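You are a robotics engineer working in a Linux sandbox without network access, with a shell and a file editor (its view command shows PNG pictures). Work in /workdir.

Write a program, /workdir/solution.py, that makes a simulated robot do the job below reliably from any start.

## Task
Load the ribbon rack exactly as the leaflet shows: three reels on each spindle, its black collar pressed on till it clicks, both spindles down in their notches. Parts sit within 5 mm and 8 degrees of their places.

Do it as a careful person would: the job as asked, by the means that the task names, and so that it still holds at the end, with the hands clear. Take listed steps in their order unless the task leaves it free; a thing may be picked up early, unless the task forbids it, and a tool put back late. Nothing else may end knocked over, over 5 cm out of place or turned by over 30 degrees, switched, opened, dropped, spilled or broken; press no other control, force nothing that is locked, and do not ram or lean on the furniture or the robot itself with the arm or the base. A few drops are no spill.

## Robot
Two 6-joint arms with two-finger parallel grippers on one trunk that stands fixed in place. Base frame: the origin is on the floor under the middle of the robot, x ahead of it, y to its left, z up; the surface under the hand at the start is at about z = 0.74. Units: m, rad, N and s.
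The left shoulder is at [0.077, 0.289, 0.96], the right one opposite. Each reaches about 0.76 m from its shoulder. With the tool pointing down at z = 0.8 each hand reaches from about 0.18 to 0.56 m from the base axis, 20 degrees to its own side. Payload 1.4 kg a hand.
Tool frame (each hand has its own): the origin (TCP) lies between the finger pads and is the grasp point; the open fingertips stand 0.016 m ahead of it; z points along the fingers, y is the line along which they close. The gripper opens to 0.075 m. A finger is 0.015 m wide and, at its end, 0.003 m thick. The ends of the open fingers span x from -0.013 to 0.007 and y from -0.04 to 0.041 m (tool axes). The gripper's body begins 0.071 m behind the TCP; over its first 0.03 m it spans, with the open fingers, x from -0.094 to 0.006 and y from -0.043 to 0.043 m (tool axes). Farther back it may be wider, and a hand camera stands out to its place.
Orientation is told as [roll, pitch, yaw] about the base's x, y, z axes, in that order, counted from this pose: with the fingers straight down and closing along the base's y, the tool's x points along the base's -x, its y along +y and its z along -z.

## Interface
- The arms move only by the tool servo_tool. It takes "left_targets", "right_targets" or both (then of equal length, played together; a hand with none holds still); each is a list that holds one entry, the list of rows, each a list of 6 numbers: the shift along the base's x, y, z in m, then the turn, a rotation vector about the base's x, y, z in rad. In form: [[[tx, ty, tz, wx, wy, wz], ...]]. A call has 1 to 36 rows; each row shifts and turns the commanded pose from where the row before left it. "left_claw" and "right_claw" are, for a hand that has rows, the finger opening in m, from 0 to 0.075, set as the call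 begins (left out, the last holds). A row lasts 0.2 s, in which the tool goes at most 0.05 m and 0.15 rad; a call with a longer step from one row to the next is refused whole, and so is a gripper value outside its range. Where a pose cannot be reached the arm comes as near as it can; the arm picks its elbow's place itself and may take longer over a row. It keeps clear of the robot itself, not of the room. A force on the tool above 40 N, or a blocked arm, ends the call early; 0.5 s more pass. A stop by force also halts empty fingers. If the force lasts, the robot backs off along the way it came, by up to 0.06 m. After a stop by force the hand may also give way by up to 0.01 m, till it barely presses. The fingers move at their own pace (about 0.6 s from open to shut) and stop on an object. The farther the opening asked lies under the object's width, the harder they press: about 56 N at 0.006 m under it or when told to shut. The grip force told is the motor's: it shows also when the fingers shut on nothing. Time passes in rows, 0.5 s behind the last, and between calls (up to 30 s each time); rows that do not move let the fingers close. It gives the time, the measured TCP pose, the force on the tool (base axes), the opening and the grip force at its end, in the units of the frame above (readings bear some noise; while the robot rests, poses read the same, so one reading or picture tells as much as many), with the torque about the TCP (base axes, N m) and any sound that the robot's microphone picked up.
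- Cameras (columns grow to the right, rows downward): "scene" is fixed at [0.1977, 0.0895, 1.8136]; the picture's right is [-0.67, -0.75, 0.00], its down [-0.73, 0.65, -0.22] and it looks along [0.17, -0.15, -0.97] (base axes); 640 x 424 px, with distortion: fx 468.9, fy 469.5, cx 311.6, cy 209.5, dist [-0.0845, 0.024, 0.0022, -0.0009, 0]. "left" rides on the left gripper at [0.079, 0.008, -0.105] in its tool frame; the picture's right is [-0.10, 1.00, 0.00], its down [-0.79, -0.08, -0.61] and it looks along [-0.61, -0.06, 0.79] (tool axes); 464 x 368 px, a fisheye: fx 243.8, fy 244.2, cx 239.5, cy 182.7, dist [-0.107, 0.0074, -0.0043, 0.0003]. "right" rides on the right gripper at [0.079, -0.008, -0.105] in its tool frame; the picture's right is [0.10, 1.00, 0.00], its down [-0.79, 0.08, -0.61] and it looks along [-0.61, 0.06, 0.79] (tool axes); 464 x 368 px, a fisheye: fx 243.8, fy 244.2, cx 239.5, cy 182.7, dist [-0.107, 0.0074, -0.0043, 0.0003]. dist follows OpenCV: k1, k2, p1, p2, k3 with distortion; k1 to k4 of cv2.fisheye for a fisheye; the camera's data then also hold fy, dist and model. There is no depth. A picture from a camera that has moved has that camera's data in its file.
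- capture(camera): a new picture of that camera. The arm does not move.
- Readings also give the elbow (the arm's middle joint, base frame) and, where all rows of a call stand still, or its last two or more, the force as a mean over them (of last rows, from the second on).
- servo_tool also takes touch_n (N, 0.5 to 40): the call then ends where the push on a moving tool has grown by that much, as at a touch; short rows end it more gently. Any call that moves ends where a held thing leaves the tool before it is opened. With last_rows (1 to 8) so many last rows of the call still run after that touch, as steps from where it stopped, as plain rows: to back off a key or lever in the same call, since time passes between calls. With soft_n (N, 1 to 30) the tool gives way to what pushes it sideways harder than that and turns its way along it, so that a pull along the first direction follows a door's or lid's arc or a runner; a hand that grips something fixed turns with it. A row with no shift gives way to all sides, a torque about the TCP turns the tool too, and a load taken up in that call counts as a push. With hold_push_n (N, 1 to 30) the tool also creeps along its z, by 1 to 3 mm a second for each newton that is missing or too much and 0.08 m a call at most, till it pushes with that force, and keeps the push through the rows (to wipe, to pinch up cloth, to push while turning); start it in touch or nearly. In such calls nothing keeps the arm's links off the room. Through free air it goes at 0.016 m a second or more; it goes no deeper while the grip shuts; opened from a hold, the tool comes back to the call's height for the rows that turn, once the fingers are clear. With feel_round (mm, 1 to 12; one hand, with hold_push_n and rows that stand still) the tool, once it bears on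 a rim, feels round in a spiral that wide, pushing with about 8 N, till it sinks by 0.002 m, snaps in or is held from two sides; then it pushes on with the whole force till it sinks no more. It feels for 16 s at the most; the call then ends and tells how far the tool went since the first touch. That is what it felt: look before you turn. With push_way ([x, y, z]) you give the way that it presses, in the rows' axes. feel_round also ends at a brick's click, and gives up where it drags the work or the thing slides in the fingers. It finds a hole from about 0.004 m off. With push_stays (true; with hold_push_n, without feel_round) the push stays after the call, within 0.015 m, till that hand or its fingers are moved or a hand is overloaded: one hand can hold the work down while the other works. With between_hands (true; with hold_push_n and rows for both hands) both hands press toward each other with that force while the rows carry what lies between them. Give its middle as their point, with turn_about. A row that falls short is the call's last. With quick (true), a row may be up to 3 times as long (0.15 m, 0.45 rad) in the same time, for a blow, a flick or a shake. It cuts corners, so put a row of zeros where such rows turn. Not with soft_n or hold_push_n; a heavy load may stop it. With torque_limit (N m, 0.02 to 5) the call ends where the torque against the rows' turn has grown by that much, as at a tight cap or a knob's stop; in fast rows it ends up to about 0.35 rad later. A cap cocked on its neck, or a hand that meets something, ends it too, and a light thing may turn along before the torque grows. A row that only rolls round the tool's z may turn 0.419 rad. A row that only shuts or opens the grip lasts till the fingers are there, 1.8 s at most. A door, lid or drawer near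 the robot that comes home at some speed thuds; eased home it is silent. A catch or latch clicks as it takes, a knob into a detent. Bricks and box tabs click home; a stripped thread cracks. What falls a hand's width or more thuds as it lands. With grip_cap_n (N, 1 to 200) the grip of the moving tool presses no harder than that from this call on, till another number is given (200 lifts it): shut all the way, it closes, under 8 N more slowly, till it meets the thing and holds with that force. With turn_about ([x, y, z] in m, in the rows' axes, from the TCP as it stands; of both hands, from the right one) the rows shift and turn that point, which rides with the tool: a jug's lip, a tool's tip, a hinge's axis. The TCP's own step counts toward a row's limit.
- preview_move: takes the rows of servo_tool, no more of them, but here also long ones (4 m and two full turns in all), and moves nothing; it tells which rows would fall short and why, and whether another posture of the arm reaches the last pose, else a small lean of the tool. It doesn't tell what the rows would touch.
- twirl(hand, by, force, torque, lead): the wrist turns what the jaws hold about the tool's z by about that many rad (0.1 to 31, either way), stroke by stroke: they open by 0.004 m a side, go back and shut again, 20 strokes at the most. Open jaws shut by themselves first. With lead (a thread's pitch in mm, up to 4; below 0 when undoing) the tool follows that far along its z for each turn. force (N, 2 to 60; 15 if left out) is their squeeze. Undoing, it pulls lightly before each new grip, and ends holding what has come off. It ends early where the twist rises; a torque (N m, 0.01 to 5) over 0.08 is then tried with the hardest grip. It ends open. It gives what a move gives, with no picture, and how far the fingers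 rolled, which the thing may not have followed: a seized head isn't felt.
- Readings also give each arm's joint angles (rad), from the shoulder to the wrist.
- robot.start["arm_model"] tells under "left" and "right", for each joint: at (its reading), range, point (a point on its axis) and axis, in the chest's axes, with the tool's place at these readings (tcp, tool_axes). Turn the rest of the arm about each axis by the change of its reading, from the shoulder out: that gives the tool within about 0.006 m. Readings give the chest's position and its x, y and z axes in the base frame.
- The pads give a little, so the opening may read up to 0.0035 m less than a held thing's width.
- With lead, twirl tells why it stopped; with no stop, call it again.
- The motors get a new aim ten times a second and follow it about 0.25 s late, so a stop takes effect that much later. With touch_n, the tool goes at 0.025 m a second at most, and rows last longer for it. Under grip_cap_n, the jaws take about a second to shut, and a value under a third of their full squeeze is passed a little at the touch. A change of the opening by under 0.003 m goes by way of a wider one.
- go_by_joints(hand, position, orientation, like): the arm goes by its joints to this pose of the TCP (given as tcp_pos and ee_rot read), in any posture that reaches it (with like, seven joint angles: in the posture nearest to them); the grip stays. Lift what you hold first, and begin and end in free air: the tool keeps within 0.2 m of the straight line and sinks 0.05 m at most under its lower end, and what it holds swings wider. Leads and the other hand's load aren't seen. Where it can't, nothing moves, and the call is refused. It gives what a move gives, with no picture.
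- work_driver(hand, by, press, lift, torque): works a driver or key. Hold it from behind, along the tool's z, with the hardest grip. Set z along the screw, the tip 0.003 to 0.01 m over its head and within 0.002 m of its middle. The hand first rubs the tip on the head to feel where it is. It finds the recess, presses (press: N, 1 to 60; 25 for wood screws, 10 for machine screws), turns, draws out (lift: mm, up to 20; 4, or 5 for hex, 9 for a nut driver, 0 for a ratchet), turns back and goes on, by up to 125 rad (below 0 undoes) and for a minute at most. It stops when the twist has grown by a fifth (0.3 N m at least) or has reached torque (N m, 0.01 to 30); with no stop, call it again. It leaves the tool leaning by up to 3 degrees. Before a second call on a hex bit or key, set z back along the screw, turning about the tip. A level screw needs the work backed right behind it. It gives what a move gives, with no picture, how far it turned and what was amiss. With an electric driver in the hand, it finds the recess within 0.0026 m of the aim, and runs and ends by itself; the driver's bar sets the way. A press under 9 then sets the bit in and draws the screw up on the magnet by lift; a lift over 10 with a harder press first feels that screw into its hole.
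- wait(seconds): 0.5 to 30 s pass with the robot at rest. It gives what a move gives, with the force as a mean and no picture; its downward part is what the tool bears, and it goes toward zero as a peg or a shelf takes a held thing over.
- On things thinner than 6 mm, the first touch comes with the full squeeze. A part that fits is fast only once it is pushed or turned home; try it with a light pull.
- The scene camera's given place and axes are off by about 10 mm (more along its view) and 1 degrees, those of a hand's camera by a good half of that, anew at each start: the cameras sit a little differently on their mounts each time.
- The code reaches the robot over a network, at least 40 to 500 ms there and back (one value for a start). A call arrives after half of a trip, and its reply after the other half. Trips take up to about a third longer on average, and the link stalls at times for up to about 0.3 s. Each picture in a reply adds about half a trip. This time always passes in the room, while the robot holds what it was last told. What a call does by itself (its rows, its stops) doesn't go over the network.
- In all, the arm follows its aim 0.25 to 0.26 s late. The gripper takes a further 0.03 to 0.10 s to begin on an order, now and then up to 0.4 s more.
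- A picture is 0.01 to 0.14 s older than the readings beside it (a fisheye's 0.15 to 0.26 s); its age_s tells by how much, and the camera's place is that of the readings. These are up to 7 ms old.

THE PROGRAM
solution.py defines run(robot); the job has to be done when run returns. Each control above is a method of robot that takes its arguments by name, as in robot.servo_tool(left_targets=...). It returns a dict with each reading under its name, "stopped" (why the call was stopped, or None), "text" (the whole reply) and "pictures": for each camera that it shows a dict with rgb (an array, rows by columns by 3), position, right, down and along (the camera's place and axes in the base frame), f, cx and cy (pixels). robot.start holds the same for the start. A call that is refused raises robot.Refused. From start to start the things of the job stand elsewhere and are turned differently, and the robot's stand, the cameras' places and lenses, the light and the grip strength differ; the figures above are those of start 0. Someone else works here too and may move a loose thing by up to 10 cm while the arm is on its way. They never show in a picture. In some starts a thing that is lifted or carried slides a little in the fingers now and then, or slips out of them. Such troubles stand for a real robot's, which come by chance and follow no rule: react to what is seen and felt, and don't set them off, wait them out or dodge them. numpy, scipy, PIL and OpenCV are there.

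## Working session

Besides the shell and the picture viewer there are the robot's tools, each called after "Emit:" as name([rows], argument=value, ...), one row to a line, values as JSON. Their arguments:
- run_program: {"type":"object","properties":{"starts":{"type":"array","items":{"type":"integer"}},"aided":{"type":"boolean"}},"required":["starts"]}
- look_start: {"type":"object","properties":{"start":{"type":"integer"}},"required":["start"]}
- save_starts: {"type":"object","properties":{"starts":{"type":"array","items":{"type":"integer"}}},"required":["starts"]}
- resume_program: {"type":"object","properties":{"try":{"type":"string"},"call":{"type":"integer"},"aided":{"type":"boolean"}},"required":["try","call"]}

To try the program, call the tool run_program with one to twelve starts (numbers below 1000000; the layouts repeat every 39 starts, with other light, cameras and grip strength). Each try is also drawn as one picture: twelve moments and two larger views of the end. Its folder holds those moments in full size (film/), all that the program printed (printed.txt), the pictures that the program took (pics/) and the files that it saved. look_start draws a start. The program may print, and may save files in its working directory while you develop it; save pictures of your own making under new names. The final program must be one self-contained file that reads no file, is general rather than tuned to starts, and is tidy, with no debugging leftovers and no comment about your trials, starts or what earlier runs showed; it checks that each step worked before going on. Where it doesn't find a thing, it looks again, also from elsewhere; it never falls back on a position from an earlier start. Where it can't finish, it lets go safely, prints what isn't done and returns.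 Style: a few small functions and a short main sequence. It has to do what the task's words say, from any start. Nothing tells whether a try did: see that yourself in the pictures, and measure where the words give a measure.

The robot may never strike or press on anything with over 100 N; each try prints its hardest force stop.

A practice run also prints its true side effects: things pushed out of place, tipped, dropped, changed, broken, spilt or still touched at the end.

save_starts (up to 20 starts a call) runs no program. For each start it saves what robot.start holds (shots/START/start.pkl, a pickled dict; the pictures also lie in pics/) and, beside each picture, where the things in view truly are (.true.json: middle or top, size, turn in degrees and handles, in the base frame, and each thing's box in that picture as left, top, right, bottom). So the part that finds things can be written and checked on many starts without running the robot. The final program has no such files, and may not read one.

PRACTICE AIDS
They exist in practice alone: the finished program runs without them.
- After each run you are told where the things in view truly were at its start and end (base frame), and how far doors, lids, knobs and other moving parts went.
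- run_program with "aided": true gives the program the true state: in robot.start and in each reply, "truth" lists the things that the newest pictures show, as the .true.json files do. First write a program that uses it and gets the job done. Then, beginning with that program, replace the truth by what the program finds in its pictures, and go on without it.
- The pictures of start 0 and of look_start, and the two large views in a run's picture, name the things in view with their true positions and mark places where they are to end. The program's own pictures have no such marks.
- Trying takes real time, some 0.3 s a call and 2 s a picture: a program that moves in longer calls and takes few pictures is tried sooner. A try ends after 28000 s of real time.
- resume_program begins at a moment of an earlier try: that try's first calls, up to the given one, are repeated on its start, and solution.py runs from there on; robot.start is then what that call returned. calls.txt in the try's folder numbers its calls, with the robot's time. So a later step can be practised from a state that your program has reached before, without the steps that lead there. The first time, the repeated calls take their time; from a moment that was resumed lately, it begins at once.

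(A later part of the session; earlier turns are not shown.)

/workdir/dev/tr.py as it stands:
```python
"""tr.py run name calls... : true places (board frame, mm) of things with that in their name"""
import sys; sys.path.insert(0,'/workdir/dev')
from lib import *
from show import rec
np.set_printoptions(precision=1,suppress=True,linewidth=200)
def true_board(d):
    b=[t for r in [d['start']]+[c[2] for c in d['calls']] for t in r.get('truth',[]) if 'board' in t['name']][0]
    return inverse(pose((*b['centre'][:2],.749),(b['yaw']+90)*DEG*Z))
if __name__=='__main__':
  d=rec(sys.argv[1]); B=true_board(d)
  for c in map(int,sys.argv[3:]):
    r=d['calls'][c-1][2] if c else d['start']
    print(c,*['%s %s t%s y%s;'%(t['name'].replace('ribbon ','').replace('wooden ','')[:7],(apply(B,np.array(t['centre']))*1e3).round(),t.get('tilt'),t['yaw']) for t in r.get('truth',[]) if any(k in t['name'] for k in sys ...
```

```bash
cd /workdir && cat src/07_arm* src/08_cell*
```

```text
# ---------------------------------------------------------------- the arms

DOWN = pose(turn=np.pi * Y)                      # the tool with its fingers straight down
TOOL_IN_WRIST = DOWN @ pose((0.044, 0, 0.1663))
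JOINT_RANGE = np.array([(-2.58, 3.02), (-1.536, 2.059), (0.45, 3.054),
                        (-1.536, 1.536), (0.3, 2.84), (-2.059, 2.059)])
JOINT_STIFFNESS = np.array([80, 80, 80, 11, 11, 11])            # N m a radian
PLAY = 0.00175                                   # of the first joint's gear, either way
# The robot's pedestal, mast and shoulders, in its base frame.
BODY = [hull(mesh((-0.2, 0.168), (-0.45, 0.45), (0.79, 0.863))), cylinder(0.8, 1.4, 0.07),
        *(placed(pose((0.06, y, 0)), [cylinder(0.8, 1.06, 0.075)])[0] for y in (-0.3, 0.3))]
# How far a pose may be off its reading, by cause: each joint's offset, four joints' sag,
# a shift of the whole arm, and a shift and turn within the hand.
ERROR_SPREAD = np.r_[[0.04] * 6, [0.05] * 4, [0.015] * 3, [0.002] * 3, [0.01] * 3]


def chain(side, joints):
    """For these joint angles: the tool's pose, and each joint's place and axis."""
    links = [((0.06, 0.3 * side, 0.96), -side * Z, 0), ((0.02, 0, 0), Y, 0),
             ((0, 0, 0.264), Y, 90), ((0.245, 0, 0.06), Y, 90),
             ((0, 0, -0.074), side * X, 90), ((0, 0, 0), side * Z, 0)]
    frame, places, axes = np.eye(4), [], []
    for k, (offset, axis, zero) in enumerate(links):
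        frame = frame @ pose(offset, (joints[..., k, None] - zero * DEG) * axis)
        places.append(frame[..., :3, 3])
        axes.append(frame[..., :3, :3] @ axis)
    return frame @ TOOL_IN_WRIST, np.stack(places, -2), np.stack(axes, -2)


def joint_angles(side, tool):
    """The joint angles for a pose of the tool. Out of reach, the elbow comes out straight."""
    x, y, z = np.moveaxis((tool @ inverse(TOOL_IN_WRIST))[..., :3, 3] - (0.06, 0.3 * side, 0.96), -1, 0)
    heading = np.arctan2(y, x)
    local = pose(turn=-heading[..., None] * Z) @ tool
    pitch = np.arctan2(-local[..., 2, 2], local[..., 0, 2])
    out, up = np.hypot(x, y) - 0.02 - 0.074 * np.cos(pitch), z + 0.074 * np.sin(pitch)
    upper, lower, span = 0.264, np.hypot(0.245, 0.06), np.hypot(out, up)

    def corner(a, b, opposite):
        return np.arccos(np.clip((a * a + b * b - opposite ** 2) / (2 * a * b), -1, 1))

    shoulder = np.arctan2(out, up) - corner(upper, span, lower)
    elbow = np.pi - corner(upper, lower, span) + np.arctan2(0.06, 0.245)
    local = pose(turn=(np.pi / 2 - pitch)[..., None] * Y) @ local
    return np.stack([-side * heading, shoulder, elbow, pitch + np.pi / 2 - shoulder - elbow,
                     np.pi / 2 + side * np.arcsin(np.clip(local[..., 1, 2], -1, 1)),
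                     side * np.arctan2(-local[..., 0, 1], -local[..., 0, 0])], -1)


def leeway(joints):
    """How far the nearest joint is from the end of its range."""
    return np.minimum(joints - JOINT_RANGE[:, 0], JOINT_RANGE[:, 1] - joints).min(-1)


def error_effects(side, joints):
    """The step by which each cause of error moves the tool."""
    tool, places, axes = chain(side, joints)
    turns = np.concatenate([np.cross(axes, tool[..., None, :3, 3] - places), axes], -1)
    hand = apply(tool, (-0.04, 0, -0.11))[..., None, :]
    weights = np.concatenate([places[..., 2:5, :], hand], -2)
    loads = [(np.cross(Z, weights[..., k:, :] - places[..., k + 1, None, :])
              * axes[..., k + 1, None, :]).sum((-1, -2)) for k in range(4)]
    own = tool[..., :3, :3].swapaxes(-1, -2)
    none = np.zeros_like(own)
    rigid = np.block([[none + np.eye(3), none], [own, none], [none, own]])
    return np.concatenate([turns, turns[..., 1:5, :] * np.stack(loads, -1)[..., None], rigid], -2)


class Arm:
    """One arm. It learns from its pictures how its true pose differs from its readings."""

    def __init__(self, cell, name):
        self.cell, self.name, self.side = cell, name, 1 if name == 'left' else -1
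        self.mount = inverse(self.reading) @ View(cell.state['pictures'][name]).pose
        self.errors, self.lessons, self.portraits = np.zeros(len(ERROR_SPREAD)), [], []
        self.aim, self.opening = self.reading, WIDE_OPEN         # as commanded
        self.swing = joint_angles(self.side, self.reading)[0]    # the first joint, behind its gear
        self.held, self.hold = None, np.eye(4)                   # the part in the hand, its pose there
        self.goal, self.mishaps = self.joints, []
        self.shoulder = apply(inverse(cell.board), (0.06, 0.3 * self.side, MAT_OVER_FLOOR))
        self.rest = joint_angles(self.side, pose((0.265, 0.46 * self.side, 1.0)) @ DOWN)
        self.other_arm = hull(mesh((0.1, 0.42), (-0.38 * self.side, -0.6 * self.side), (0.95, 1.3)))

    def sensor(self, name):
        return np.array(self.cell.state[f'{self.name}_{name}'])

    @property
    def reading(self):
        turn = Rotation.from_euler('xyz', self.sensor('ee_rot')).as_rotvec()
        return pose(self.sensor('tcp_pos'), turn) @ DOWN

    @property
    def joints(self):
        return np.r_[self.swing, joint_angles(self.side, self.reading)[1:]]

    @property
    def tool(self):
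        return self.true_pose(self.joints)

    @property
    def lag(self):
        """How far the command is ahead of the tool."""
        return (self.aim - self.reading)[:3, 3] @ self.cell.board[:3, :3]

    def true_pose(self, joints):
        error = self.errors @ error_effects(self.side, joints)
        return inverse(self.cell.board) @ moved(chain(self.side, joints)[0], error)

    def solve(self, goals):
        """The joint readings at which the tool truly has these poses."""
        goals = self.cell.board @ goals
        joints = joint_angles(self.side, goals)
        for _ in range(3):
            joints = joint_angles(self.side, moved(goals, -self.errors @ error_effects(self.side, joints)))
        return joints

    def learn(self, camera):
        """Take in where the camera truly is. The newest lesson counts most, stray ones least."""
        self.lessons.append((chain(self.side, self.joints)[0], self.cell.board @ camera))
        readings, cameras = np.array(self.lessons).swapaxes(0, 1)
        weights = np.repeat([1000., 250], 3) * np.r_[np.ones(len(readings) - 1), 10][:, None]
        errors = step_between(readings, cameras @ inverse(self.mount)) * weights
        effects = error_effects(self.side, joint_angles(self.side, readings)) * weights[:, None]
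        effects = np.hstack(effects)
        trust = np.ones(len(readings))
        for _ in range(8):
            weighted = effects * np.repeat(trust, 6)
            self.errors = np.linalg.solve(weighted @ effects.T + np.diag(ERROR_SPREAD ** -2), weighted @ errors.ravel())
            trust[:-1] = (1 + (norm(errors - (self.errors @ effects).reshape(-1, 6))[:-1] / 4) ** 2) ** -1.5

    def interpret(self, picture):
        """The view in a picture of the hand's camera. Learns from it where the hand is."""
        if len(self.portraits) < 4 and self.sensor('opening') > WIDE_OPEN - 0.001:
            self.portraits.append(picture)
            self.mount = true_mount(self.portraits, self.mount)
        view = View(picture)
        view.pose = self.mount
        mask_gripper(view, self.sensor('opening'))
        view.pose = self.tool @ self.mount
        if self.held:
            self.held.pose = self.tool @ self.hold
        if localise(view, self.cell.solids(fixed=False)):
            self.learn(view.pose)
        view.pose = self.tool @ self.mount
        return view

    def look(self):
        """Take a picture; a second one if the hand is far from where it was thought to be."""
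        for _ in range(2):
            expected, known = self.tool[:3, 3], len(self.lessons)
            view = self.interpret(self.cell.robot.capture(camera=self.name)['pictures'][self.name])
            if norm(self.tool[:3, 3] - expected) < 0.008 + 0.012 * (known < 3):
                break
        if len(self.lessons) == known < 2:
            raise Setback(f'the {self.name} hand does not see the board')
        return view

    def gaps(self, joints, solids, opening, reach=0.02, loaded=False):
        """How far the arm, and with `loaded` its part, stays from the solids in each posture.

        Gaps wider than the reach are not told apart.
        """
        balls = gripper_balls(opening)
        if loaded:
            balls = np.vstack([balls, self.held.balls(self.hold)])
        tools, places, _ = chain(self.side, joints)
        forearm, radii = np.linspace(places[:, 2], places[:, 3], 5, axis=1), np.r_[balls[:, 3], [0.045] * 5]
        true = np.hstack([apply(self.true_pose(joints), balls[:, :3]), apply(inverse(self.cell.board), forearm)])
        as_read = np.hstack([apply(tools, balls[:, :3]), forearm])
        room = distances(as_read, BODY + [self.other_arm], distances(true, solids, radii + reach))
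        return (room - radii).min(1)

    def unease(self, joints):
        """The cost of postures that are stretched out, or like one in which something went wrong."""
        return 2 * np.maximum((1.15 - joints[:, 2]) / 0.4, 0) ** 2 \
            + sum(1.2 * np.exp(-(norm(joints - mishap) / 0.35) ** 2) for mishap in self.mishaps)

    def take_up_play(self, poses, play):
        for turn in joint_angles(self.side, poses)[:, 0]:
            self.swing = np.clip(self.swing, turn - play, turn + play)

    def command(self, aims, **options):
        """Lead the commanded pose through these poses, one a row."""
        for first in range(0, len(aims), 36):
            batch = np.array([self.aim, *aims[first:first + 36]])
            options[f'{self.name}_targets'] = [step_between(batch[:-1], batch[1:]).tolist()]
            state = self.cell.state = self.cell.robot.servo_tool(**options)
            self.cell.clicks += any(word in str(state.get('heard')) for word in ('click', 'snap'))
            self.take_up_play(batch[1:], 10 * PLAY)
            self.take_up_play(self.reading[None], PLAY)
            self.aim = self.reading if state['stopped'] else batch[-1]
            if state['stopped']:
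                raise Setback(f"the {self.name} arm was stopped: {state['stopped']}")

    def claw(self, opening):
        """The option that sets the fingers, if they are not yet set so."""
        change, self.opening = opening != self.opening, opening
        return {f'{self.name}_claw': opening} if change else {}

    def grip(self, opening, force=200):
        self.command([self.aim], grip_cap_n=force, **self.claw(opening))

    def advance(self, step, pace, pause=0):
        count = 2 + int(max(norm(step[:3]) / pace, norm(step[3:]) / 0.08) - 0.5)
        self.command(moved(self.aim, np.outer(np.minimum(np.arange(1, count + pause + 1) / count, 1), step)))

    def glide(self, tool, pause=0):
        """Go straight to a pose near by."""
        joints = self.solve(tool)
        if leeway(joints) < 0:
            raise Setback(f'the {self.name} arm does not reach')
        self.advance(step_between(self.aim, chain(self.side, joints)[0]), 0.02, pause)

    def nudge(self, *shifts):
        """Lead the command, and so the tool, through these shifts, whatever it trails by."""
        way = subdivided(np.array([np.zeros(3), *shifts]), 0.008)[1:]
        self.command(pose(way @ self.cell.board[:3, :3].T) @ self.aim)

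    def bear_down(self, force):
        """Push down this much harder, bending the soft joints so that the tool keeps its place."""
        bend = -force * error_effects(self.side, self.joints)[:6, 2] / JOINT_STIFFNESS
        self.advance(step_between(self.aim, chain(self.side, joint_angles(self.side, self.aim) + bend)[0]), 0.004)

    def clearest_way(self, goal, opening):
        """Of several ways to these joint angles, the one high over the table and clear of things."""
        ends, solids = np.array([self.joints, goal]), self.cell.solids(without=[self.held]) + GROUND
        tools = self.true_pose(ends)
        inward = unit((self.shoulder - tools[:, :3, 3]) * [1, 1, 0])
        options = []
        for height, back in [(0, 0), *mesh([0.17, 0.22, 0.27], [0, 0.06, 0.12])]:
            raised = pose(np.maximum(height - tools[:, 2:3, 3], 0) * Z + back * inward) @ tools
            corners = np.clip(self.solve(raised), *(JOINT_RANGE + [0.05, -0.05]).T)
            way = subdivided(np.array([ends[0], *corners, ends[1]]), 0.05)
            gaps, places = self.gaps(way, solids, opening, 0.06, bool(self.held)), self.true_pose(way)[:, :3, 3]
            low = np.maximum(0.16 + (self.held.height / 2 if self.held else 0) - places[1:, 2], 0)
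            risk = (np.maximum(1 - gaps / 0.03, 0) ** 3).sum() + 60 * low @ norm(np.diff(places[:, :2], axis=0))
            if gaps.min() > min(0.002, *gaps[[0, -1]] - 0.002):
                options.append((risk + 0.012 * len(way), way, gaps))
        if not options:
            raise Setback(f'the {self.name} arm has no clear way')
        return min(options, key=lambda option: option[0])[1:]

    def travel(self, goal, opening=None):
        """Go to these joint angles, slowly where it is tight, and come to rest there."""
        self.goal, opening = goal, opening or self.opening
        way, gaps = self.clearest_way(goal, opening or self.sensor('opening'))
        poses = chain(self.side, way)[0]
        steps, pace = step_between(poses[:-1], poses[1:]), np.clip(0.7 * gaps[1:], 0.015, 0.04)
        rows = norm(steps[:, :3]) / pace, norm(steps[:, 3:]) / pace / 3, abs(np.diff(way.T[:3])).max(0) / 0.09
        clock = np.cumsum(np.r_[0, np.max(rows, 0)])
        ticks = np.r_[np.linspace(0, clock[-1] - 0.2, 2 + int(clock[-1]))[1:], [clock[-1]] * 3]
        way = np.array([np.interp(ticks, clock, joint) for joint in way.T]).T
        self.command(chain(self.side, way)[0], **self.claw(opening))
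        if (abs(self.lag - 0.007 * Z) > (0.008, 0.008, 0.016)).any() or abs(self.joints - goal).max() > 0.08:
            self.aim = self.reading
            raise Setback(f'the {self.name} arm fell short')

# ---------------------------------------------------------------- the table as a whole

RECIPE = ('red', 'white', 'green', 'collar'), ('blue', 'yellow', 'pink', 'collar')   # front, back
OUTLOOKS = np.array([(x, side * y, 0) for side in (1, -1)
                     for x, y in ((-0.09, 0.29), (0.13, 0.29), (0.13, 0.09), (-0.09, 0.09))])
YAWS = pose(turn=np.arange(0, 360, 15)[:, None] * DEG * Z)


class Cell:
    """The robot and what it knows of the table."""

    def __init__(self, robot):
        self.robot, self.state, self.clicks = robot, robot.start, 0
        pictures = robot.start['pictures']
        self.board = find_board([View(picture) for picture in pictures.values()])
        self.furniture = RACK + placed(inverse(self.board), BODY[:1])
        self.loose = [Part(name) for names in RECIPE for name in ('spindle', *names)]
        self.spindles = []                       # those in a socket or in the rack
        self.arms, self.busy = [Arm(self, 'left'), Arm(self, 'right')], None
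        views = [arm.interpret(pictures[arm.name]) for arm in self.arms]
        overview = View(pictures['scene'])
        overview.pose = inverse(self.board) @ overview.pose
        if localise(overview, []):
            views.append(overview)
        self.furniture += leaflet_solid(find_leaflet(views), 0.006)

    def solids(self, without=(), fixed=True):
        parts = [part for part in self.loose + self.spindles if part.pose is not None and part not in without]
        return self.furniture * fixed + [solid for part in parts for solid in part.solids(part.pose)]

    def use(self, arm):
        """Make room for this arm: the other one goes to rest."""
        for other in self.arms:
            if other is not arm and abs(other.joints - other.rest).max() > 0.15:
                self.busy = other
                other.travel(other.rest)
        self.busy = arm

    def inspect(self, place):
        """Views of this place from above: one, or none if no hand gets there."""
        leans = mesh(np.array([-15, 0, 15, 30, 45]) * DEG)
        sights = pose(turn=-leans * Y) @ DOWN @ pose(-0.2 / np.cos(leans) * Z)
        tools = (pose(place) @ YAWS[:, None] @ sights).reshape(-1, 4, 4)
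        for arm in sorted(self.arms, key=lambda arm: norm(arm.shoulder - place)):
            joints = arm.solve(tools)
            clear = (leeway(joints) > 0.15) & (arm.gaps(joints, self.solids(), WIDE_OPEN, 0.04) > 0.03)
            costs = abs(joints[:, 5]) + 0.5 * abs(joints[:, 4] - np.pi / 2) + 3 * tools[:, 2, 2] + 0.3 * arm.unease(joints)
            if clear.any():
                try:
                    self.use(arm)
                    arm.travel(joints[clear][costs[clear].argmin()], WIDE_OPEN)
                    return [arm.look()]
                except Setback:
                    arm.mishaps.append(arm.goal)
        return []

    def survey(self):
        """Look the whole table over and note where the loose parts are."""
        views = [view for place in OUTLOOKS for view in self.inspect(place)]
        for part in sorted(self.loose, key=lambda part: ('reel', 'spindle', 'collar').index(part.kind)):
            part.pose = find_part(views, part, self.solids())
            if part.pose is None:
                part.guesses = list(pose(likely_places(views, part, self.solids(), 1)))

    def recognise(self, views, part):
        """The part's pose in these views: where it is expected, or else anywhere."""
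        solids = self.solids(without=[part])
        found = best_match(views, part, np.array(part.guesses)[:, None], solids) if part.guesses else None
        return find_part(views, part, solids) if found is None else found

    def seek(self, part):
        """Look for a part that has gone astray, from one place after another."""
        last = [part.middle(guess) * [1, 1, 0] for guess in part.guesses[:1]]
        around = mesh([-0.13, 0.02, 0.19], np.linspace(-0.38, 0.38, 5), [0]) + np.random.uniform(-0.03, 0.03, 3) * [1, 1, 0]
        views = []
        for place in last + sorted(around, key=lambda place: norm(place - (last or OUTLOOKS)[0])):
            views += self.inspect(place)
            part.pose = self.recognise(views[-3:], part) if views else None
            if part.pose is not None:
                return
        raise Setback(f'the {part.name} part is nowhere to be seen')

    def confirm(self, views, part):
        """Measure the part anew in close views, and note what else has moved in them."""
        expected = part.pose
        part.pose, share = locate(views, part, expected, self.solids(without=[part]))
        if share < 0.42:
            part.guesses.insert(0, expected)
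            part.pose = self.recognise(views, part)
            raise Setback(f'the {part.name} part is not where it was')
        for other in self.loose:
            if other is not part and other.pose is not None and self.has_moved(views[0], other):
                raise Setback(f'the {other.name} part has moved')

    def has_moved(self, view, part):
        """Whether a part near by is gone from its place in the view. If so, it is to be sought."""
        solids = self.solids(without=[part])
        if norm(part.middle(part.pose) - view.eye) < 0.2 and view.sees(part.balls(part.pose)[:, :3], solids).mean() > 0.6 \
                and presence([view], part, part.pose[None])[0] < 0.05 \
                and part.measure([view], solids, part.pose, 0.004, 0.05)[1] < 0.25:
            part.pose, part.guesses = None, [part.pose]
        return part.pose is None
```

```bash
cd /workdir && cat src/09_plan*
```

```text
# ---------------------------------------------------------------- planning moves

# How a kind of part is gripped: the point between the pads that meets its axis, the heights
# on that axis (best first), the hand's leans from it, the opening before and on it, the force.
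Style = namedtuple('Style', 'pad heights leans opening width force')
STYLES = {'reel': Style((-0.001, 0, 0.015), (0.005, 0.009), range(-40, 61, 10), WIDE_OPEN, 0.052, 45),
          'collar': Style((-0.001, 0, 0.015), (0.0045, 0.007), range(-60, 61, 10), 0.05, 0.0305, 200),
          'spindle': Style((-0.001, 0, 0.01), (0.07, 0.048), range(-130, 131, 10), 0.04, 0.009, 35),
          'loaded': Style((-0.006, 0, 0.002), (0.064, 0.074), range(-120, 121, 10), 0.068, 0.051, 45)}
# Where a part is to go: its pose at rest, and heights over that: where the hand lets go,
# and where the part may catch on its way down. Last, the spindle that it goes on.
Berth = namedtuple('Berth', 'rest drop rims host', defaults=(0, (), None))
Move = namedtuple('Move', 'cost arm part grip berth')
PIN_FLOOR, SHOULDER, TIP = 0.0015, 0.0986, 0.1285                # heights of a spindle in a socket
THREADING_LEANS = -10, 0, 10, 20                 # at which the camera sees a bore well
RISE = 0.04                                      # a part is lifted straight by this much
AWKWARD = 3                                      # the cost from which a detour is considered


def style_of(part):
    return STYLES['loaded' if part.load else part.kind]


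def socket_berth(socket):
    return Berth(pose(socket + PIN_FLOOR * Z), rims=(SOCKET_TOP - PIN_FLOOR,))


def spindle_berth(socket, spindle, part):
    """The place of the next part on a spindle that stands in the socket."""
    seat = PIN_FLOOR + spindle.seat(len(spindle.load))
    if part.kind == 'collar':
        return Berth(pose(socket + seat * Z), 0.007, (TIP - seat,), spindle)
    return Berth(pose(socket + seat * Z), max(0.052 - seat, 0.002), (TIP - seat, SHOULDER - seat), spindle)


def notch_berth(notch):
    return Berth(pose(notch + 0.0642 * Y, np.pi / 2 * X), rims=(0.029, 0.017))


def hover_height(berth):
    return max(berth.rims, default=0.01) + 0.025


def standoff(tools, distance):
    """Poses up and back from these, from which an open hand comes in."""
    return pose(distance * unit(Z - tools[..., :3, 2])) @ tools


def stance_costs(arm, part, tools, rise, host=None):
    """How awkward each of these poses of the tool is, to take or leave the part at."""
    shape, tools = tools.shape[:-2], tools.reshape(-1, 4, 4)
    costs, opening = np.full(len(tools), np.inf), style_of(part).opening
    good = np.flatnonzero((tools[:, 2, 2] < -0.3) & (leeway(joint_angles(arm.side, arm.cell.board @ tools)) > 0))
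    if len(good):
        tools = tools[good]
        joints = arm.solve(np.array([tools, standoff(tools, 0.025), standoff(tools, 0.055), pose(rise * Z) @ tools]))
        slack = leeway(joints).min(0)
        below = GROUND + (host.solids(host.pose) if host else [])
        gap = arm.gaps(joints.reshape(-1, 6), arm.cell.solids(without=[part, host]), opening).reshape(4, -1).min(0)
        floor = arm.gaps(joints[0], below, opening)
        spare = np.min([slack / 0.1, gap / 0.004, (floor + 0.001) / 0.002], 0)
        costs[good] = np.where(spare > 0.25, 6 * (spare < 1), np.inf) + arm.unease(joints[1]) \
            + 4 * np.maximum(1 - gap / 0.02, 0) ** 2 + 2 * np.maximum(1 - slack / 0.35, 0) ** 2 \
            + 0.15 * abs(joints[0, :, 5]) + 0.5 * (1 + tools[:, 2, 2])
    return costs.reshape(shape)


def leaving_costs(arm, part, grips, berth):
    """The same for leaving the part in the berth, with these poses of the tool in its frame."""
    tools = pose(berth.drop * Z) @ berth.rest @ grips
    return stance_costs(arm, part, tools, hover_height(berth) - berth.drop, berth.host)


def grip_choices(part, berth):
    """Poses of the tool in the part's frame, in rows that differ in yaw only; and each row's cost."""
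    style = style_of(part)
    choices = mesh(style.heights, np.array(THREADING_LEANS if berth.host else style.leans) * DEG)
    grips = pose(choices[:, :1] * Z, -choices[:, 1:] * Y) @ DOWN @ pose(-np.array(style.pad))
    balls = gripper_balls(style.opening)
    clear = (distances(apply(grips, balls[:, :3]), part.solids(np.eye(4))) - balls[:, 3]).min(1) > 0.002
    costs = np.minimum(2 * (choices[:, 1] - 10 * DEG) ** 2, 1) + 2 * (choices[:, 1] > 35 * DEG) * len(berth.rims)
    costs = 0.5 * (choices[:, 0] != style.heights[0]) + costs * (not part.load)
    return YAWS @ grips[clear, None], costs[clear]


def plan(cell, part, berth):
    """The best way for one hand to take the part to the berth."""
    best, others = Move(np.inf, None, part, None, berth), cell.solids([part, berth.host], fixed=False)
    if distances(part.balls(berth.rest)[:, :3], others).min() < 0.002:
        return best
    grips, costs = grip_choices(part, berth)
    for arm in cell.arms:
        taking = stance_costs(arm, part, part.pose @ grips, RISE)
        rows = np.flatnonzero(np.isfinite(taking).any(1))
        if len(rows):
            totals = taking[rows].min(1) + leaving_costs(arm, part, grips[rows], berth).min(1) + costs[rows]
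            if totals.min() < best.cost:
                row = rows[totals.argmin()]
                best = Move(totals.min(), arm, part, grips[row, taking[row].argmin()], berth)
    return best


def ways_to_lie(part, in_hand):
    """Poses in which the part can be let go of on the mat, about the origin; at a pinch, as it is."""
    as_it_is = pose(-part.middle(part.pose) * [1, 1, 0] - part.balls(part.pose)[:, 2].min() * Z) @ part.pose
    if part.kind == 'spindle':
        lying = pose(SHAPES['reel'][0][2] * Z, np.pi / 2 * Y) if part.load else LYING
        return [*YAWS[::3] @ pose(-part.height / 2 * X) @ lying] + [as_it_is] * in_hand
    return [np.eye(4)] + [as_it_is] * bool(angle(part.pose[:3, 2], Z) > 0.15)


def free_spots(cell, part, in_hand=False):
    """Berths to set the part aside in, the best first: free sockets, or roomy places on the mat."""
    solids, size = cell.solids(without=[part]), max(0.04, 0.4 * part.height)
    if part.kind == 'spindle':
        yield from (socket_berth(socket) for socket in SOCKETS if distances(socket + 0.06 * Z, solids) > 0.02)
    places = mesh(np.linspace(-1, 1, 16) * (MAT[0] - 0.75 * size), np.linspace(-1, 1, 41) * (MAT[1] - size), [0])
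    room = np.min([distances(places + height * Z, solids) for height in (0.008, 0.07)], 0)
    room = np.minimum(room, np.min([norm(places - socket) for socket in SOCKETS], 0) - 0.045)
    costs = np.max([norm(places - arm.shoulder) for arm in cell.arms], 0) + 4 * np.maximum(1.5 * size - room, 0)
    costs[room < size] = np.inf
    for _ in range(6):
        if np.isfinite(costs).any():
            place = places[costs.argmin()]
            costs[norm(places - place) < 0.07] = np.inf
            yield from (Berth(pose(place) @ way) for way in ways_to_lie(part, in_hand))


@contextmanager
def supposing(thing, **facts):
    """Think of a thing as being otherwise for a while."""
    true = {name: getattr(thing, name) for name in facts}
    vars(thing).update(facts)
    yield
    vars(thing).update(true)


def detour(cell, other, cost_after, least):
    """The move that sets a part aside, if that and the cost after it stay under the least so far."""
    best = None
    for spot in free_spots(cell, other):
        first = plan(cell, other, spot)
        if first.cost + 1.5 < least:
            with supposing(other, pose=spot.rest):
                total = first.cost + 1.5 + cost_after()
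            if total < least:
                best, least = first._replace(cost=total), total
        if best and least < AWKWARD + 1.5:
            break
    return best


def next_move(cell, part, berth):
    """The move to the berth, or a better one before it: of the part, or of what is in its way."""
    best, ends = plan(cell, part, berth), np.array([part.middle(part.pose), berth.rest[:3, 3]])
    if best.cost > AWKWARD:
        best = detour(cell, part, lambda: plan(cell, part, berth).cost, best.cost) or best
    for other in cell.loose:
        if best.cost > AWKWARD + 1.5 and other is not part and other.pose is not None \
                and norm(ends - other.middle(other.pose)).min() < 0.08 + 1.5 * other.height:
            with supposing(other, pose=None):
                helps = plan(cell, part, berth).cost + 1.5 < best.cost
            best = helps and detour(cell, other, lambda: plan(cell, part, berth).cost, best.cost) or best
    if not np.isfinite(best.cost):
        raise Setback(f'no hand gets the {part.name} part to its place')
    return best


def full_spindle(socket):
    """A spindle as it will stand in the socket when it is filled."""
    spindle = Part('spindle')
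    spindle.pose, spindle.load = socket_berth(socket).rest, [Part(name) for name in RECIPE[0]]
    return spindle


def socket_cost(cell, socket, notch):
    """How awkward it is to fill a spindle in this socket and lay it in the notch."""
    spindle, reel = full_spindle(socket), Part('red')
    with supposing(cell, loose=[]):
        laying = min(plan(cell, spindle, notch_berth(notch)).cost, 3 * AWKWARD)
        spindle.load = []
        berth = spindle_berth(socket, spindle, reel)
        grips, costs = grip_choices(reel, berth)
        return laying + 4 * min((leaving_costs(arm, reel, grips, berth).min(1) + costs).min() for arm in cell.arms)


def clearing_move(cell, socket):
    """A move that sets aside a part which a full spindle in the socket would hem in, or None."""
    spindle = full_spindle(socket)
    for part in cell.loose:
        if part.kind != 'spindle' and part.pose is not None and norm(part.pose[:3, 3] - socket) < 0.12:
            def cost_later():
                with supposing(cell, spindles=cell.spindles + [spindle]):
                    return plan(cell, part, Berth(pose(socket + TIP * Z), host=spindle)).cost
            cost = cost_later()
            move = cost > AWKWARD and detour(cell, part, cost_later, cost)
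            if move:
                return move
    return None
```

```bash
cd /workdir && cat src/10_skills*
```

```text
# ---------------------------------------------------------------- handling parts

STEERING = np.array([0.7, 0.7, 1])               # the share of an error that one nudge takes out


def is_held(arm):
    return -0.4 < arm.sensor('opening') / style_of(arm.held).width - 1 < 0.3


def check_hold(arm):
    if not is_held(arm):
        raise Setback(f'the {arm.held.name} part is not in the fingers')


def aim_at(cell, move):
    """Look at the part from close by. Gives the tool's pose for gripping it."""
    arm, part, expected = move.arm, move.part, move.part.middle(move.part.pose)
    cell.confirm([arm.look()], part)
    tool = part.pose @ move.grip
    if norm(part.middle(part.pose) - expected) > 0.007 or np.isinf(stance_costs(arm, part, tool, RISE)):
        raise Setback(f'the {part.name} part lies otherwise than planned')
    return tool


def take(cell, move):
    """Grip the part and lift it clear."""
    arm, part, style = move.arm, move.part, style_of(move.part)
    cell.clicks = 0
    cell.use(arm)
    arm.travel(arm.solve(standoff(part.pose @ move.grip, 0.055)), style.opening)
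    arm.glide(standoff(aim_at(cell, move), 0.025), pause=2)
    goal = aim_at(cell, move)[:3, 3]
    for _ in range(4):
        if norm(goal - arm.tool[:3, 3]) > 0.0018 and arm.lag[2] > -0.012:
            arm.nudge(goal - arm.tool[:3, 3])
    if norm(goal - arm.tool[:3, 3]) > 0.005:
        raise Setback(f'the hand does not get round the {part.name} part')
    arm.grip(0, style.force)
    arm.held, arm.hold, part.guesses = part, inverse(arm.tool) @ part.pose, [part.pose]
    arm.hold[1, 3] -= part.middle(arm.hold)[1]
    if abs(arm.sensor('opening') - style.width) > 0.004:
        let_go(arm)
        raise Setback(f'the fingers have missed the {part.name} part')
    arm.glide(pose(RISE * Z) @ arm.tool)
    check_hold(arm)


def measure_hold(cell, arm, view):
    """See how the part sits in the fingers, where it may have slid. Tells whether that worked."""
    part, tool, middle = arm.held, arm.tool, pose(arm.held.middle(arm.hold))
    solids = cell.solids(without=[part])
    frame, share = part.measure([view], solids, tool @ arm.hold, (0.0015, 0.0007, 0.0015), (0.015, 0.03, 0.015), tool)
    if share < 0.7:
        slides = mesh([-0.005, 0, 0.005], [0], [-0.005, 0, 0.005], [0], [-0.4, -0.15, 0, 0.15, 0.4], [0])
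        fits = [part.measure([view], solids, guess, (0.004, 0.0007, 0.004), (0.015, 0.1, 0.015), tool)
                for guess in tool @ moved(np.tile(middle, (len(slides), 1, 1)), slides) @ inverse(middle) @ arm.hold]
        frame, share = max([(frame, share + 0.06)] + fits, key=lambda fit: fit[1])
    if share > 0.4:
        part.pose, arm.hold = frame, inverse(tool) @ frame
    return share > 0.4


def sight(cell, arm, berth):
    """Look at the part in the hand and at its host. Gives the pose at rest to aim for."""
    part, host, view = arm.held, berth.host, arm.look()
    seen = measure_hold(cell, arm, view)
    if berth.rims and not (seen and np.isfinite(leaving_costs(arm, part, inverse(arm.hold), berth))):
        raise Setback(f'the {part.name} part sits askew in the fingers')
    if host:
        frame, share = host.measure([view], cell.solids(without=[host]), host.pose, 0.0007, 0.01, reaches=(4, 2))
        if share > 0.3:
            return pose((apply(frame, 0.11 * Z) - berth.rest[:3, 3]) * [1, 1, 0]) @ berth.rest
    return berth.rest


def way_to(arm, rest, height=0):
    """The shift that takes the part's foot, or if it lies its middle, to this height over its rest."""
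    point = arm.held.height / 2 * Z * (1 - rest[2, 2])
    return apply(rest, point) + height * Z - apply(arm.tool @ arm.hold, point)


def sink(arm, rest, height):
    """Lower the part to this height in steps. Tells whether nothing held it up."""
    for level in subdivided(np.array([-way_to(arm, rest)[2:], [height]]), 0.021)[1:, 0]:
        for _ in range(3):
            arm.nudge(way_to(arm, rest, level) * STEERING)
            check_hold(arm)
            if way_to(arm, rest, level)[2] > -0.004:
                break
            if arm.lag[2] < -0.009:
                return False
    return True


def pass_rim(arm, rest, rim):
    """Line the part up just over a height at which it may catch, and go on down. Tells whether it passed."""
    for _ in range(4):
        way = way_to(arm, rest, rim + 0.003) * STEERING
        if norm(way[:2]) > 0.0007:
            arm.nudge(way * [1, 1, way[2] < 0])
    way = way_to(arm, rest, rim - 0.01) * STEERING - max(arm.lag[2], 0) * Z
    arm.nudge(way * [1, 1, 0], way * [1, 1, 0.5], way)
    check_hold(arm)
    return way_to(arm, rest, rim)[2] > 0.0035


def lift(arm, height):
    """Raise the tool by about this much, whatever it bears on."""
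    goal = arm.tool[2, 3] + height
    arm.nudge((height + 0.004 - min(arm.lag[2], 0)) * Z)
    arm.nudge(max(goal - arm.tool[2, 3], 0) * Z)


def lower(cell, arm, berth):
    """Bring the part down into the berth. Where it catches: lift it, look again and try a little aside."""
    for peck in range(15):
        aside = pose(turn=2.4 * peck * Z)[:3, 0] * 0.00035 * peck ** 0.5
        rest = pose(aside) @ sight(cell, arm, berth)
        height = -way_to(arm, rest)[2]
        if peck == 0:
            arm.glide(pose((height - 0.01) * Z) @ rest @ inverse(arm.hold))
        elif angle(arm.held.pose[:3, 2], rest[:3, 2]) > 2.5 * DEG:
            arm.glide(pose(height * Z) @ rest @ inverse(arm.hold))
        rims = [rim for rim in berth.rims if rim < height]
        if all(sink(arm, rest, rim + 0.004) and pass_rim(arm, rest, rim) for rim in rims) and sink(arm, rest, berth.drop):
            return
        if not berth.rims:
            break
        lift(arm, 0.012)
    raise Setback(f'the {arm.held.name} part does not go down')


def press_home(cell, arm, berth):
    """Bear down on the collar, harder and harder, till it clicks."""
    for force in (6, 4, 4, 4, 4):
        if not cell.clicks:
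            arm.bear_down(force)
    if not cell.clicks and way_to(arm, berth.rest)[2] < -0.001:
        raise Setback('the collar does not click')
    cell.clicks = 1


def put(cell, arm, berth):
    """Carry the part in the hand to the berth, leave it there and see how it lies."""
    part = arm.held
    costs = leaving_costs(arm, part, YAWS @ inverse(arm.hold), berth)
    if not np.isfinite(costs.min()):
        raise Setback(f'the {part.name} part cannot be left there as it is held')
    berth = berth._replace(rest=berth.rest @ YAWS[costs.argmin()])
    part.guesses.insert(0, berth.rest)
    arm.travel(arm.solve(pose(hover_height(berth) * Z) @ berth.rest @ inverse(arm.hold)))
    check_hold(arm)
    lower(cell, arm, berth)
    if berth.host and part.kind == 'collar':
        press_home(cell, arm, berth)
    let_go(arm)
    part.pose = berth.rest
    views = [arm.look()]
    found, share = locate(views, part, berth.rest, cell.solids(without=[part]))
    if share < 0.42 or not lies_in(part, found, berth):
        views += cell.inspect(part.middle(berth.rest) * [1, 1, 0])
    cell.confirm(views, part)


def lies_in(part, frame, berth):
    off = part.middle(inverse(berth.rest) @ frame) - part.height / 2 * Z
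    return max(norm(off[:2]), abs(off[2])) < 0.005 and angle(frame[:3, 2], berth.rest[:3, 2]) < 6 * DEG


def let_go(arm):
    """Take the load off the hand, open it and draw it back."""
    opening, arm.held = style_of(arm.held).opening, None
    arm.glide(arm.tool)
    arm.grip(opening)
    arm.glide(standoff(arm.tool, 0.055), pause=1)


def set_aside(cell, arm):
    """Put the part in the hand down where there is room, letting go as low as the hand gets."""
    measure_hold(cell, arm, arm.look())
    spots = list(free_spots(cell, arm.held, in_hand=True))
    for drop in (0, 0.005, 0.012, 0.025):
        for spot in (spot._replace(drop=drop) for spot in spots):
            if np.isfinite(leaving_costs(arm, arm.held, YAWS @ inverse(arm.hold), spot)).any():
                return put(cell, arm, spot)
    raise Setback(f'there is no place for the {arm.held.name} part')


def recover(cell):
    """After a setback: lift the hand clear, and set aside what it still holds."""
    arm = cell.busy
    arm.mishaps.append(arm.goal)
    part = arm.held
    if part and not is_held(arm):
        part.pose = part = arm.held = None
    if part and part.kind == 'collar' and cell.clicks:
        return let_go(arm)
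    rise = 0.15 - part.balls(arm.tool @ arm.hold)[:, 2].min() if part else 0.09 - arm.tool[2, 3]
    if rise > 0:
        lift(arm, rise)
    if part:
        set_aside(cell, arm)


def is_home(cell, part, berth):
    """Whether the part lies in the berth; a collar also has to have clicked."""
    return lies_in(part, part.pose, berth) and (part.kind != 'collar' or cell.clicks > 0)


def persist(cell, parts, choose_move):
    """Make the moves that are called for till there are none, getting over setbacks on the way."""
    troubled = False
    for _ in range(14):
        try:
            if troubled:
                recover(cell)
            troubled = False
            for part in parts:
                if part.pose is None:
                    cell.seek(part)
            move = choose_move()
            if move is None:
                return
            take(cell, move)
            put(cell, move.arm, move.berth)
        except (Setback, cell.robot.Refused) as trouble:
            print(f'Setback: {trouble}.')
            troubled = True
    raise Setback('too many setbacks')


def bring(cell, part, berth):
    persist(cell, [*cell.loose, part], lambda: None if is_home(cell, part, berth) else next_move(cell, part, berth))


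# ---------------------------------------------------------------- the job

def nearest(cell, name, socket):
    return min((part for part in cell.loose if part.name == name), key=lambda part: norm(part.pose[:3, 3] - socket))


def fill_and_lay(cell, names, notch):
    """Stand a spindle in a socket, thread its reels, press its collar on and lay it in the rack."""
    socket = min(SOCKETS, key=lambda socket: socket_cost(cell, socket, notch))
    persist(cell, cell.loose, lambda: clearing_move(cell, socket))
    spindle = nearest(cell, 'spindle', socket)
    bring(cell, spindle, socket_berth(socket))
    cell.loose.remove(spindle)
    cell.spindles.append(spindle)
    for name in names:
        part = nearest(cell, name, socket)
        bring(cell, part, spindle_berth(socket, spindle, part))
        cell.loose.remove(part)
        spindle.load.append(part)
    bring(cell, spindle, notch_berth(notch))


def withdraw(cell):
    """Empty the hands, on the mat if they hold something, and take them away."""
    for _ in range(3):
        try:
            if cell.busy:
                recover(cell)
            return cell.use(None)
        except (Setback, cell.robot.Refused) as trouble:
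            print(f'Setback: {trouble}.')


def run(robot):
    cell, undone = Cell(robot), ['front', 'back']
    try:
        cell.survey()
        for names, notch in zip(RECIPE, NOTCHES):
            fill_and_lay(cell, names, notch)
            undone.pop(0)
    except (Setback, robot.Refused) as trouble:
        print(f'Giving up: {trouble}. Spindles not done: {undone}.')
    withdraw(cell)
```

```bash
cd /workdir && cat dev/log.py dev/t_hold.py dev/holdset.py dev/ed.py dev/build.py
```

```text
# ---- dev only: logging wrapper
import sys,time; sys.path.insert(0,'/workdir/dev')
from rec import recorded
np.set_printoptions(precision=1,suppress=True,linewidth=220)
U=np.repeat([1e3,1/DEG],3); G=globals(); D={}
LOGF=open('log.txt','w'); _print=print
def print(*a): say('PRINT',*a)
def say(*a):
    c=D.get('cell'); _print('%4d %5.0fs'%(len(D['robot'].calls),c.state['time'] if c else 0),*a,flush=True,file=LOGF)
def wrap(owner,name):
    def deco(f):
        old=owner[name] if isinstance(owner,dict) else getattr(owner,name)
        new=lambda *a,**k: f(old,*a,**k)
        owner.__setitem__(name,new) if isinstance(owner,dict) else setattr(owner,name,new)
    return deco
def desc(m): return '%s by %s cost %.1f lean %.0f from %s to %s'%(m.part.name,m.arm.name,m.cost,np.arctan2(-m.grip[2,0],-m.grip[2,2])/DEG,m.part.pose[:3,3]*1e3,m.berth.rest[:3,3]*1e3)
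import copy
def snapshot(c):
    part=lambda p:(p.name,p.pose,[q.name for q in p.load])
    return copy.deepcopy(dict(board=c.board,furniture=c.furniture,loose=[part(p) for p in c.loose],spindles=[part(p) for p in c.spindles],clicks=c.clicks,
        state={k:v for k,v in c.state.items() if k!='pictures'},arms=[{k:v for k,v in vars(a).items() if k not in('cell','held','portraits')} for a in c.arms]))
@wrap(Cell,'__init__')
def _(f,s,robot):
    D['robot']=robot; f(s,robot); D['cell']=s; say('board',s.board[:3,3]*1e3,np.arctan2(s.board[1,0],s.board[0,0])/DEG)
@wrap(G,'fit')
def _(f,*a):
    r=f(*a); D['fit']=r[1:]; return r
@wrap(G,'localise')
def _(f,*a,**k):
    r=f(*a,**k); D['loc']=D.get('loc','')+('' if r else ' FAIL'); return r
@wrap(G,'match_board')
def _(f,*a,**k):
    r=f(*a,**k); D['loc']=D.get('loc','')+' %d/%d'%r[1:]; return r
@wrap(G,'locate')
def _(f,views,s,guess,*a,**k):
    D['quiet']=[]; r=f(views,s,guess,*a,**k); q=D.pop('quiet')
    if 'finding' not in D:
        say('    loc',s.name,len(s.load),'%.2f'%r[1],np.array(q)*100,'at',r[0][:3,3]*1e3,'moved',(s.middle(r[0])-s.middle(guess))*1e3,'axis',r[0][:3,2]*57.3)
        D['robot'].notes[-1]['parts'].append((s.name,[p.name for p in s.load],r[0]))
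    return r
@wrap(G,'best_match')
def _(f,views,s,*a,**k):
    D['finding']=1; r=f(views,s,*a,**k); D.pop('finding')
    if 'surveyed' in D: say('    match',s.name,len(views),None if r is None else (r[:3,3]*1e3,r[:3,2]*57.3))
    return r
@wrap(Arm,'interpret')
def _(f,s,*a,**k):
    t=s.tool; D['loc']=''; v=f(s,*a,**k); say('  look',s.name[0],D['loc'],step_between(t,s.tool)*U)
    D['robot'].notes.append(dict(call=len(D['robot'].calls),cam=s.name,pose=v.pose,mount=s.mount,parts=[])); return v
@wrap(Part,'measure')
def _(f,s,views,solids,guess,*a,**k):
    r=f(s,views,solids,guess,*a,**k)
    if 'quiet' in D: D['quiet'].append(r[1])
    elif len(views)==1 and 'finding' not in D:
        say('    fit',s.name,len(s.load),'%.2f'%r[1],'at',r[0][:3,3]*1e3,'moved',(s.middle(r[0])-s.middle(guess))*1e3,'axis',r[0][:3,2]*57.3,'turned %.1f'%(angle(r[0][:3,2],guess[:3,2])/DEG))
        D['robot'].notes[-1]['parts'].append((s.name,[p.name for p in s.load],r[0]))
    return r
@wrap(Cell,'survey')
def _(f,s):
    f(s); D['surveyed']=1
    for p in s.loose: say('survey',p.name,None if p.pose is None else (p.middle(p.pose)*1e3,round(angle(p.pose[:3,2],Z)/DEG)))
@wrap(G,'take')
def _(f,c,m):
    D['robot'].snaps[len(D['robot'].calls)]=snapshot(c); say('TAKE',desc(m)); f(c,m); say('  held, opening %.1f force %.0f'%(m.arm.sensor('opening')*1e3,m.arm.sensor('gripper_force')))
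@wrap(G,'put')
def _(f,c,arm,b):
    say('PUT',arm.held.name,b.rest[:3,3]*1e3); f(c,arm,b)
@wrap(G,'pass_rim')
def _(f,arm,rest,rim):
    say('  rim at',(rest[:3,3]+rim*Z)*1e3); n=len(D['robot'].calls); r=f(arm,rest,rim); say('  RIM',arm.held.name,arm.name,'%.0f'%((rest[2,3]+rim)*1e3),r,'calls',len(D['robot'].calls)-n); return r
@wrap(G,'measure_hold')
def _(f,c,arm,v):
    h=arm.hold; D['quiet']=[]; r=f(c,arm,v); q=D.pop('quiet'); p=arm.held; m=pose(p.height/2*Z)
    say('    hold',p.name,r,'%.2f'%q[0],'best %.2f'%max(q),step_between(h@m,arm.hold@m)*U,'foot',p.pose[:3,3]*1e3)
    D['robot'].notes[-1]['parts'].append((p.name,[x.name for x in p.load],p.pose)); return r
@wrap(G,'recover')
def _(f,c):
    D['n']=D.get('n',0)+1; say('RECOVER',D['n'])
    if D['n']>int(open('/workdir/dev/maxset.txt').read()): raise KeyError('dev limit')
    f(c)
@wrap(Cell,'seek')
def _(f,c,p):
    say('SEEK',p.name); f(c,p)
def where(s,tag):
    st=s.cell.state; extra={k:v for k,v in st.items() if not k.startswith(('left','right','chest')) and k not in('stopped','text','time','truth','pictures','stops so far')}
    say('    ',tag,(s.tool@s.hold if s.held else s.tool)[:3,3]*1e3,'lag',s.cell.board[:3,:3].T@(s.aim-s.reading)[:3,3]*1e3,'F',s.sensor('ft_force'),extra or '')
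for _n in ('nudge','glide','bear_down','grip','travel'):
    @wrap(Arm,_n)
    def _(f,s,*a,_n=_n,**k):
        f(s,*a,**k); where(s,_n+' '+s.name[0]+(' %s'%(a[-1]*1e3) if _n=='nudge' else ''))
_run=run
def run(robot):
    try: _run(robot)
    except Exception:
        import traceback; say('CRASH',traceback.format_exc())
    r=robot.capture(camera='scene'); import resource
    say('END','rss',resource.getrusage(0).ru_maxrss//1000,'cpu %.0f'%time.process_time())
run=recorded(run)
import sys,glob,pickle; sys.path.insert(0,'/workdir/dev')
import lib
from ov import *
np.set_printoptions(precision=1,suppress=True,linewidth=200)
def load(g='022*'):
    S=[r for gg in g.split(',') for p in sorted(glob.glob('/workdir/runs/'+gg+'/hold.pkl')) for r in pickle.load(open(p,'rb'))]
    for r in S:
        r['tool']=T=r['pose']@inverse(r['mount']); out=unit(np.cross(T[:3,1],Z)); out*=np.sign(-T[:3,0]@out); r['axes']=np.array([out,np.cross(Z,out),Z]); r['lean']=np.arctan2(T[:3,2]@out,-T[2,2])/DEG
        r['part']=P=mk(r['name'],r['load'],r['frame'])
        m=pose(P.height/2*Z); r['prior']=T@moved(inverse(T)@r['frame']@m,-r['step']/np.repeat([1e3,1/DEG],3))@inverse(m)
    return [r for r in S if np.isfinite(r['true'][0]).all()]
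def view(r,mask=True):
    v=View(r['pic']); v.raw=r['pic']['rgb']; v.pose=r['mount']
    if mask: mask_gripper(v,r['opening'])
    v.pose=r['pose']; return v
def err(r,f): return r['axes']@(r['true'][0]-r['part'].middle(f))*1e3
def table(S,E,worst=0):
    E=np.array(E)
    for kind in('reel','collar','spindle'):
        for lo,hi in ((-99,-5),(-5,5),(5,15),(15,27),(27,199)):
            i=[k for k,r in enumerate(S) if r['part'].kind==kind and lo<=r['lean']<hi and not r['load']]
            if i: print('  %-7s %3d..%3d n%3d'%(kind,lo,hi,len(i)),'median',np.median(E[i],0),'std',E[i].std(0).round(2).tolist(),'max out %.1f'%abs(E[i,0]).max())
    for nm in TINTS:
        i=[k for k,r in enumerate(S) if r['name']==nm and 3<r['lean']<27 and not r['load']]
        if i: print(nm,'%.2f±%.2f'%(np.median(E[i,0]),E[i,0].std()),end='  ')
    print()
    if worst: print([(S[k]['st'],S[k]['call'],S[k]['name'],round(S[k]['lean']),E[k].round(1).tolist()) for k in np.argsort(-norm(E[:,:2]))[:worst]])
if __name__=='__main__':
    S=[r for r in load() if not r['load']]; print(len(S)); print('as run'); table(S,[err(r,r['frame']) for r in S])
    S=[r for r in S if r['k']==1]; print('prior (from the grip)'); table(S,[err(r,r['prior']) for r in S],8)
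    print('unmasked'); table(S,[err(r,r['part'].measure([view(r,r['name']=='spindle')],[],r['prior'],(0.0015, 0.0007, 0.0015), (0.015, 0.03, 0.015), r['tool'])[0]) for r in S],8)
"""holdset.py glob : caches the in-hand looks of runs"""
import sys,glob,re,pickle,os; sys.path.insert(0,'/workdir/dev')
from tr import *
for p in sorted(x for gg in sys.argv[1].split(',') for x in glob.glob('/workdir/runs/'+gg)):
    if os.path.exists(p+'/hold.pkl'): continue
    d=pickle.load(open(p+'/rec.pkl','rb')); B=true_board(d); L=open(p+'/log.txt').read().splitlines(); o=[]; notes={n['call']:n for n in d['notes']}; k=0
    for l in L:
        if ' PUT ' in l: k=0; put=int(l.split()[0])
        if ' hold ' in l and 'foot' in l:
            c=int(l.split()[0]); n=notes[c]; r=d['calls'][c-1][2]; st=[x[2] for x in d['calls'][:c] if x[0]!='capture'][-1]; k+=1
            if k>3 or not n['parts']: continue
            name,load,frame=n['parts'][0]; T=[(t['name'],apply(B,np.array(t['centre'])),t['tilt']) for t in r['truth']]
            P=Part(name); near=lambda nm,x:min([t for t in T if nm in t[0]] or [(0,np.full(3,np.nan),0)],key=lambda t:norm(t[1]-x))[1:]
            host=n['parts'][1] if len(n['parts'])>1 else None
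            step=np.array(re.findall(r'-?\d+\.?\d*',l.split('[')[1]),float)
            o.append(dict(st=int(p.split('start')[-1]),call=c,k=k,put=put,cam=n['cam'],pic=r['pictures'][n['cam']],pose=n['pose'],mount=n['mount'],opening=st[n['cam']+'_opening'],name=name,load=load,frame=frame,true=near(name,P.middle(frame)),host=host,htrue=host and near('spindle',host[2][:3,3]),step=step))
    pickle.dump(o,open(p+'/hold.pkl','wb'))
def sub(f,a,b):
    f='/workdir/src/'+[x for x in __import__('os').listdir('/workdir/src') if x.startswith(f)][0] if len(f)==2 else f
    s=open(f).read(); assert s.count(a)==1,(f,a,s.count(a)); open(f,'w').write(s.replace(a,b))
def between(f,a,b,new):
    """replace from the start of a up to the start of b (None: the end)"""
    f='/workdir/src/'+[x for x in __import__('os').listdir('/workdir/src') if x.startswith(f)][0] if len(f)==2 else f
    s=open(f).read(); assert s.count(a)==1,(f,a,s.count(a)); i=s.index(a); j=len(s) if b is None else s.index(b,i); open(f,'w').write(s[:i]+new+s[j:])
import glob,sys
src=''.join(open(f).read() for f in sorted(glob.glob('/workdir/src/[0-9]*.py')))
open('/workdir/dev/lib.py','w').write(src)
if len(sys.argv)>1:
    extra='' if sys.argv[1]=='final' else '\n\n'+''.join(open('/workdir/dev/'+a).read() for a in sys.argv[1:])
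    open('/workdir/solution.py','w').write(src.rstrip('\n')+'\n'+extra)
```

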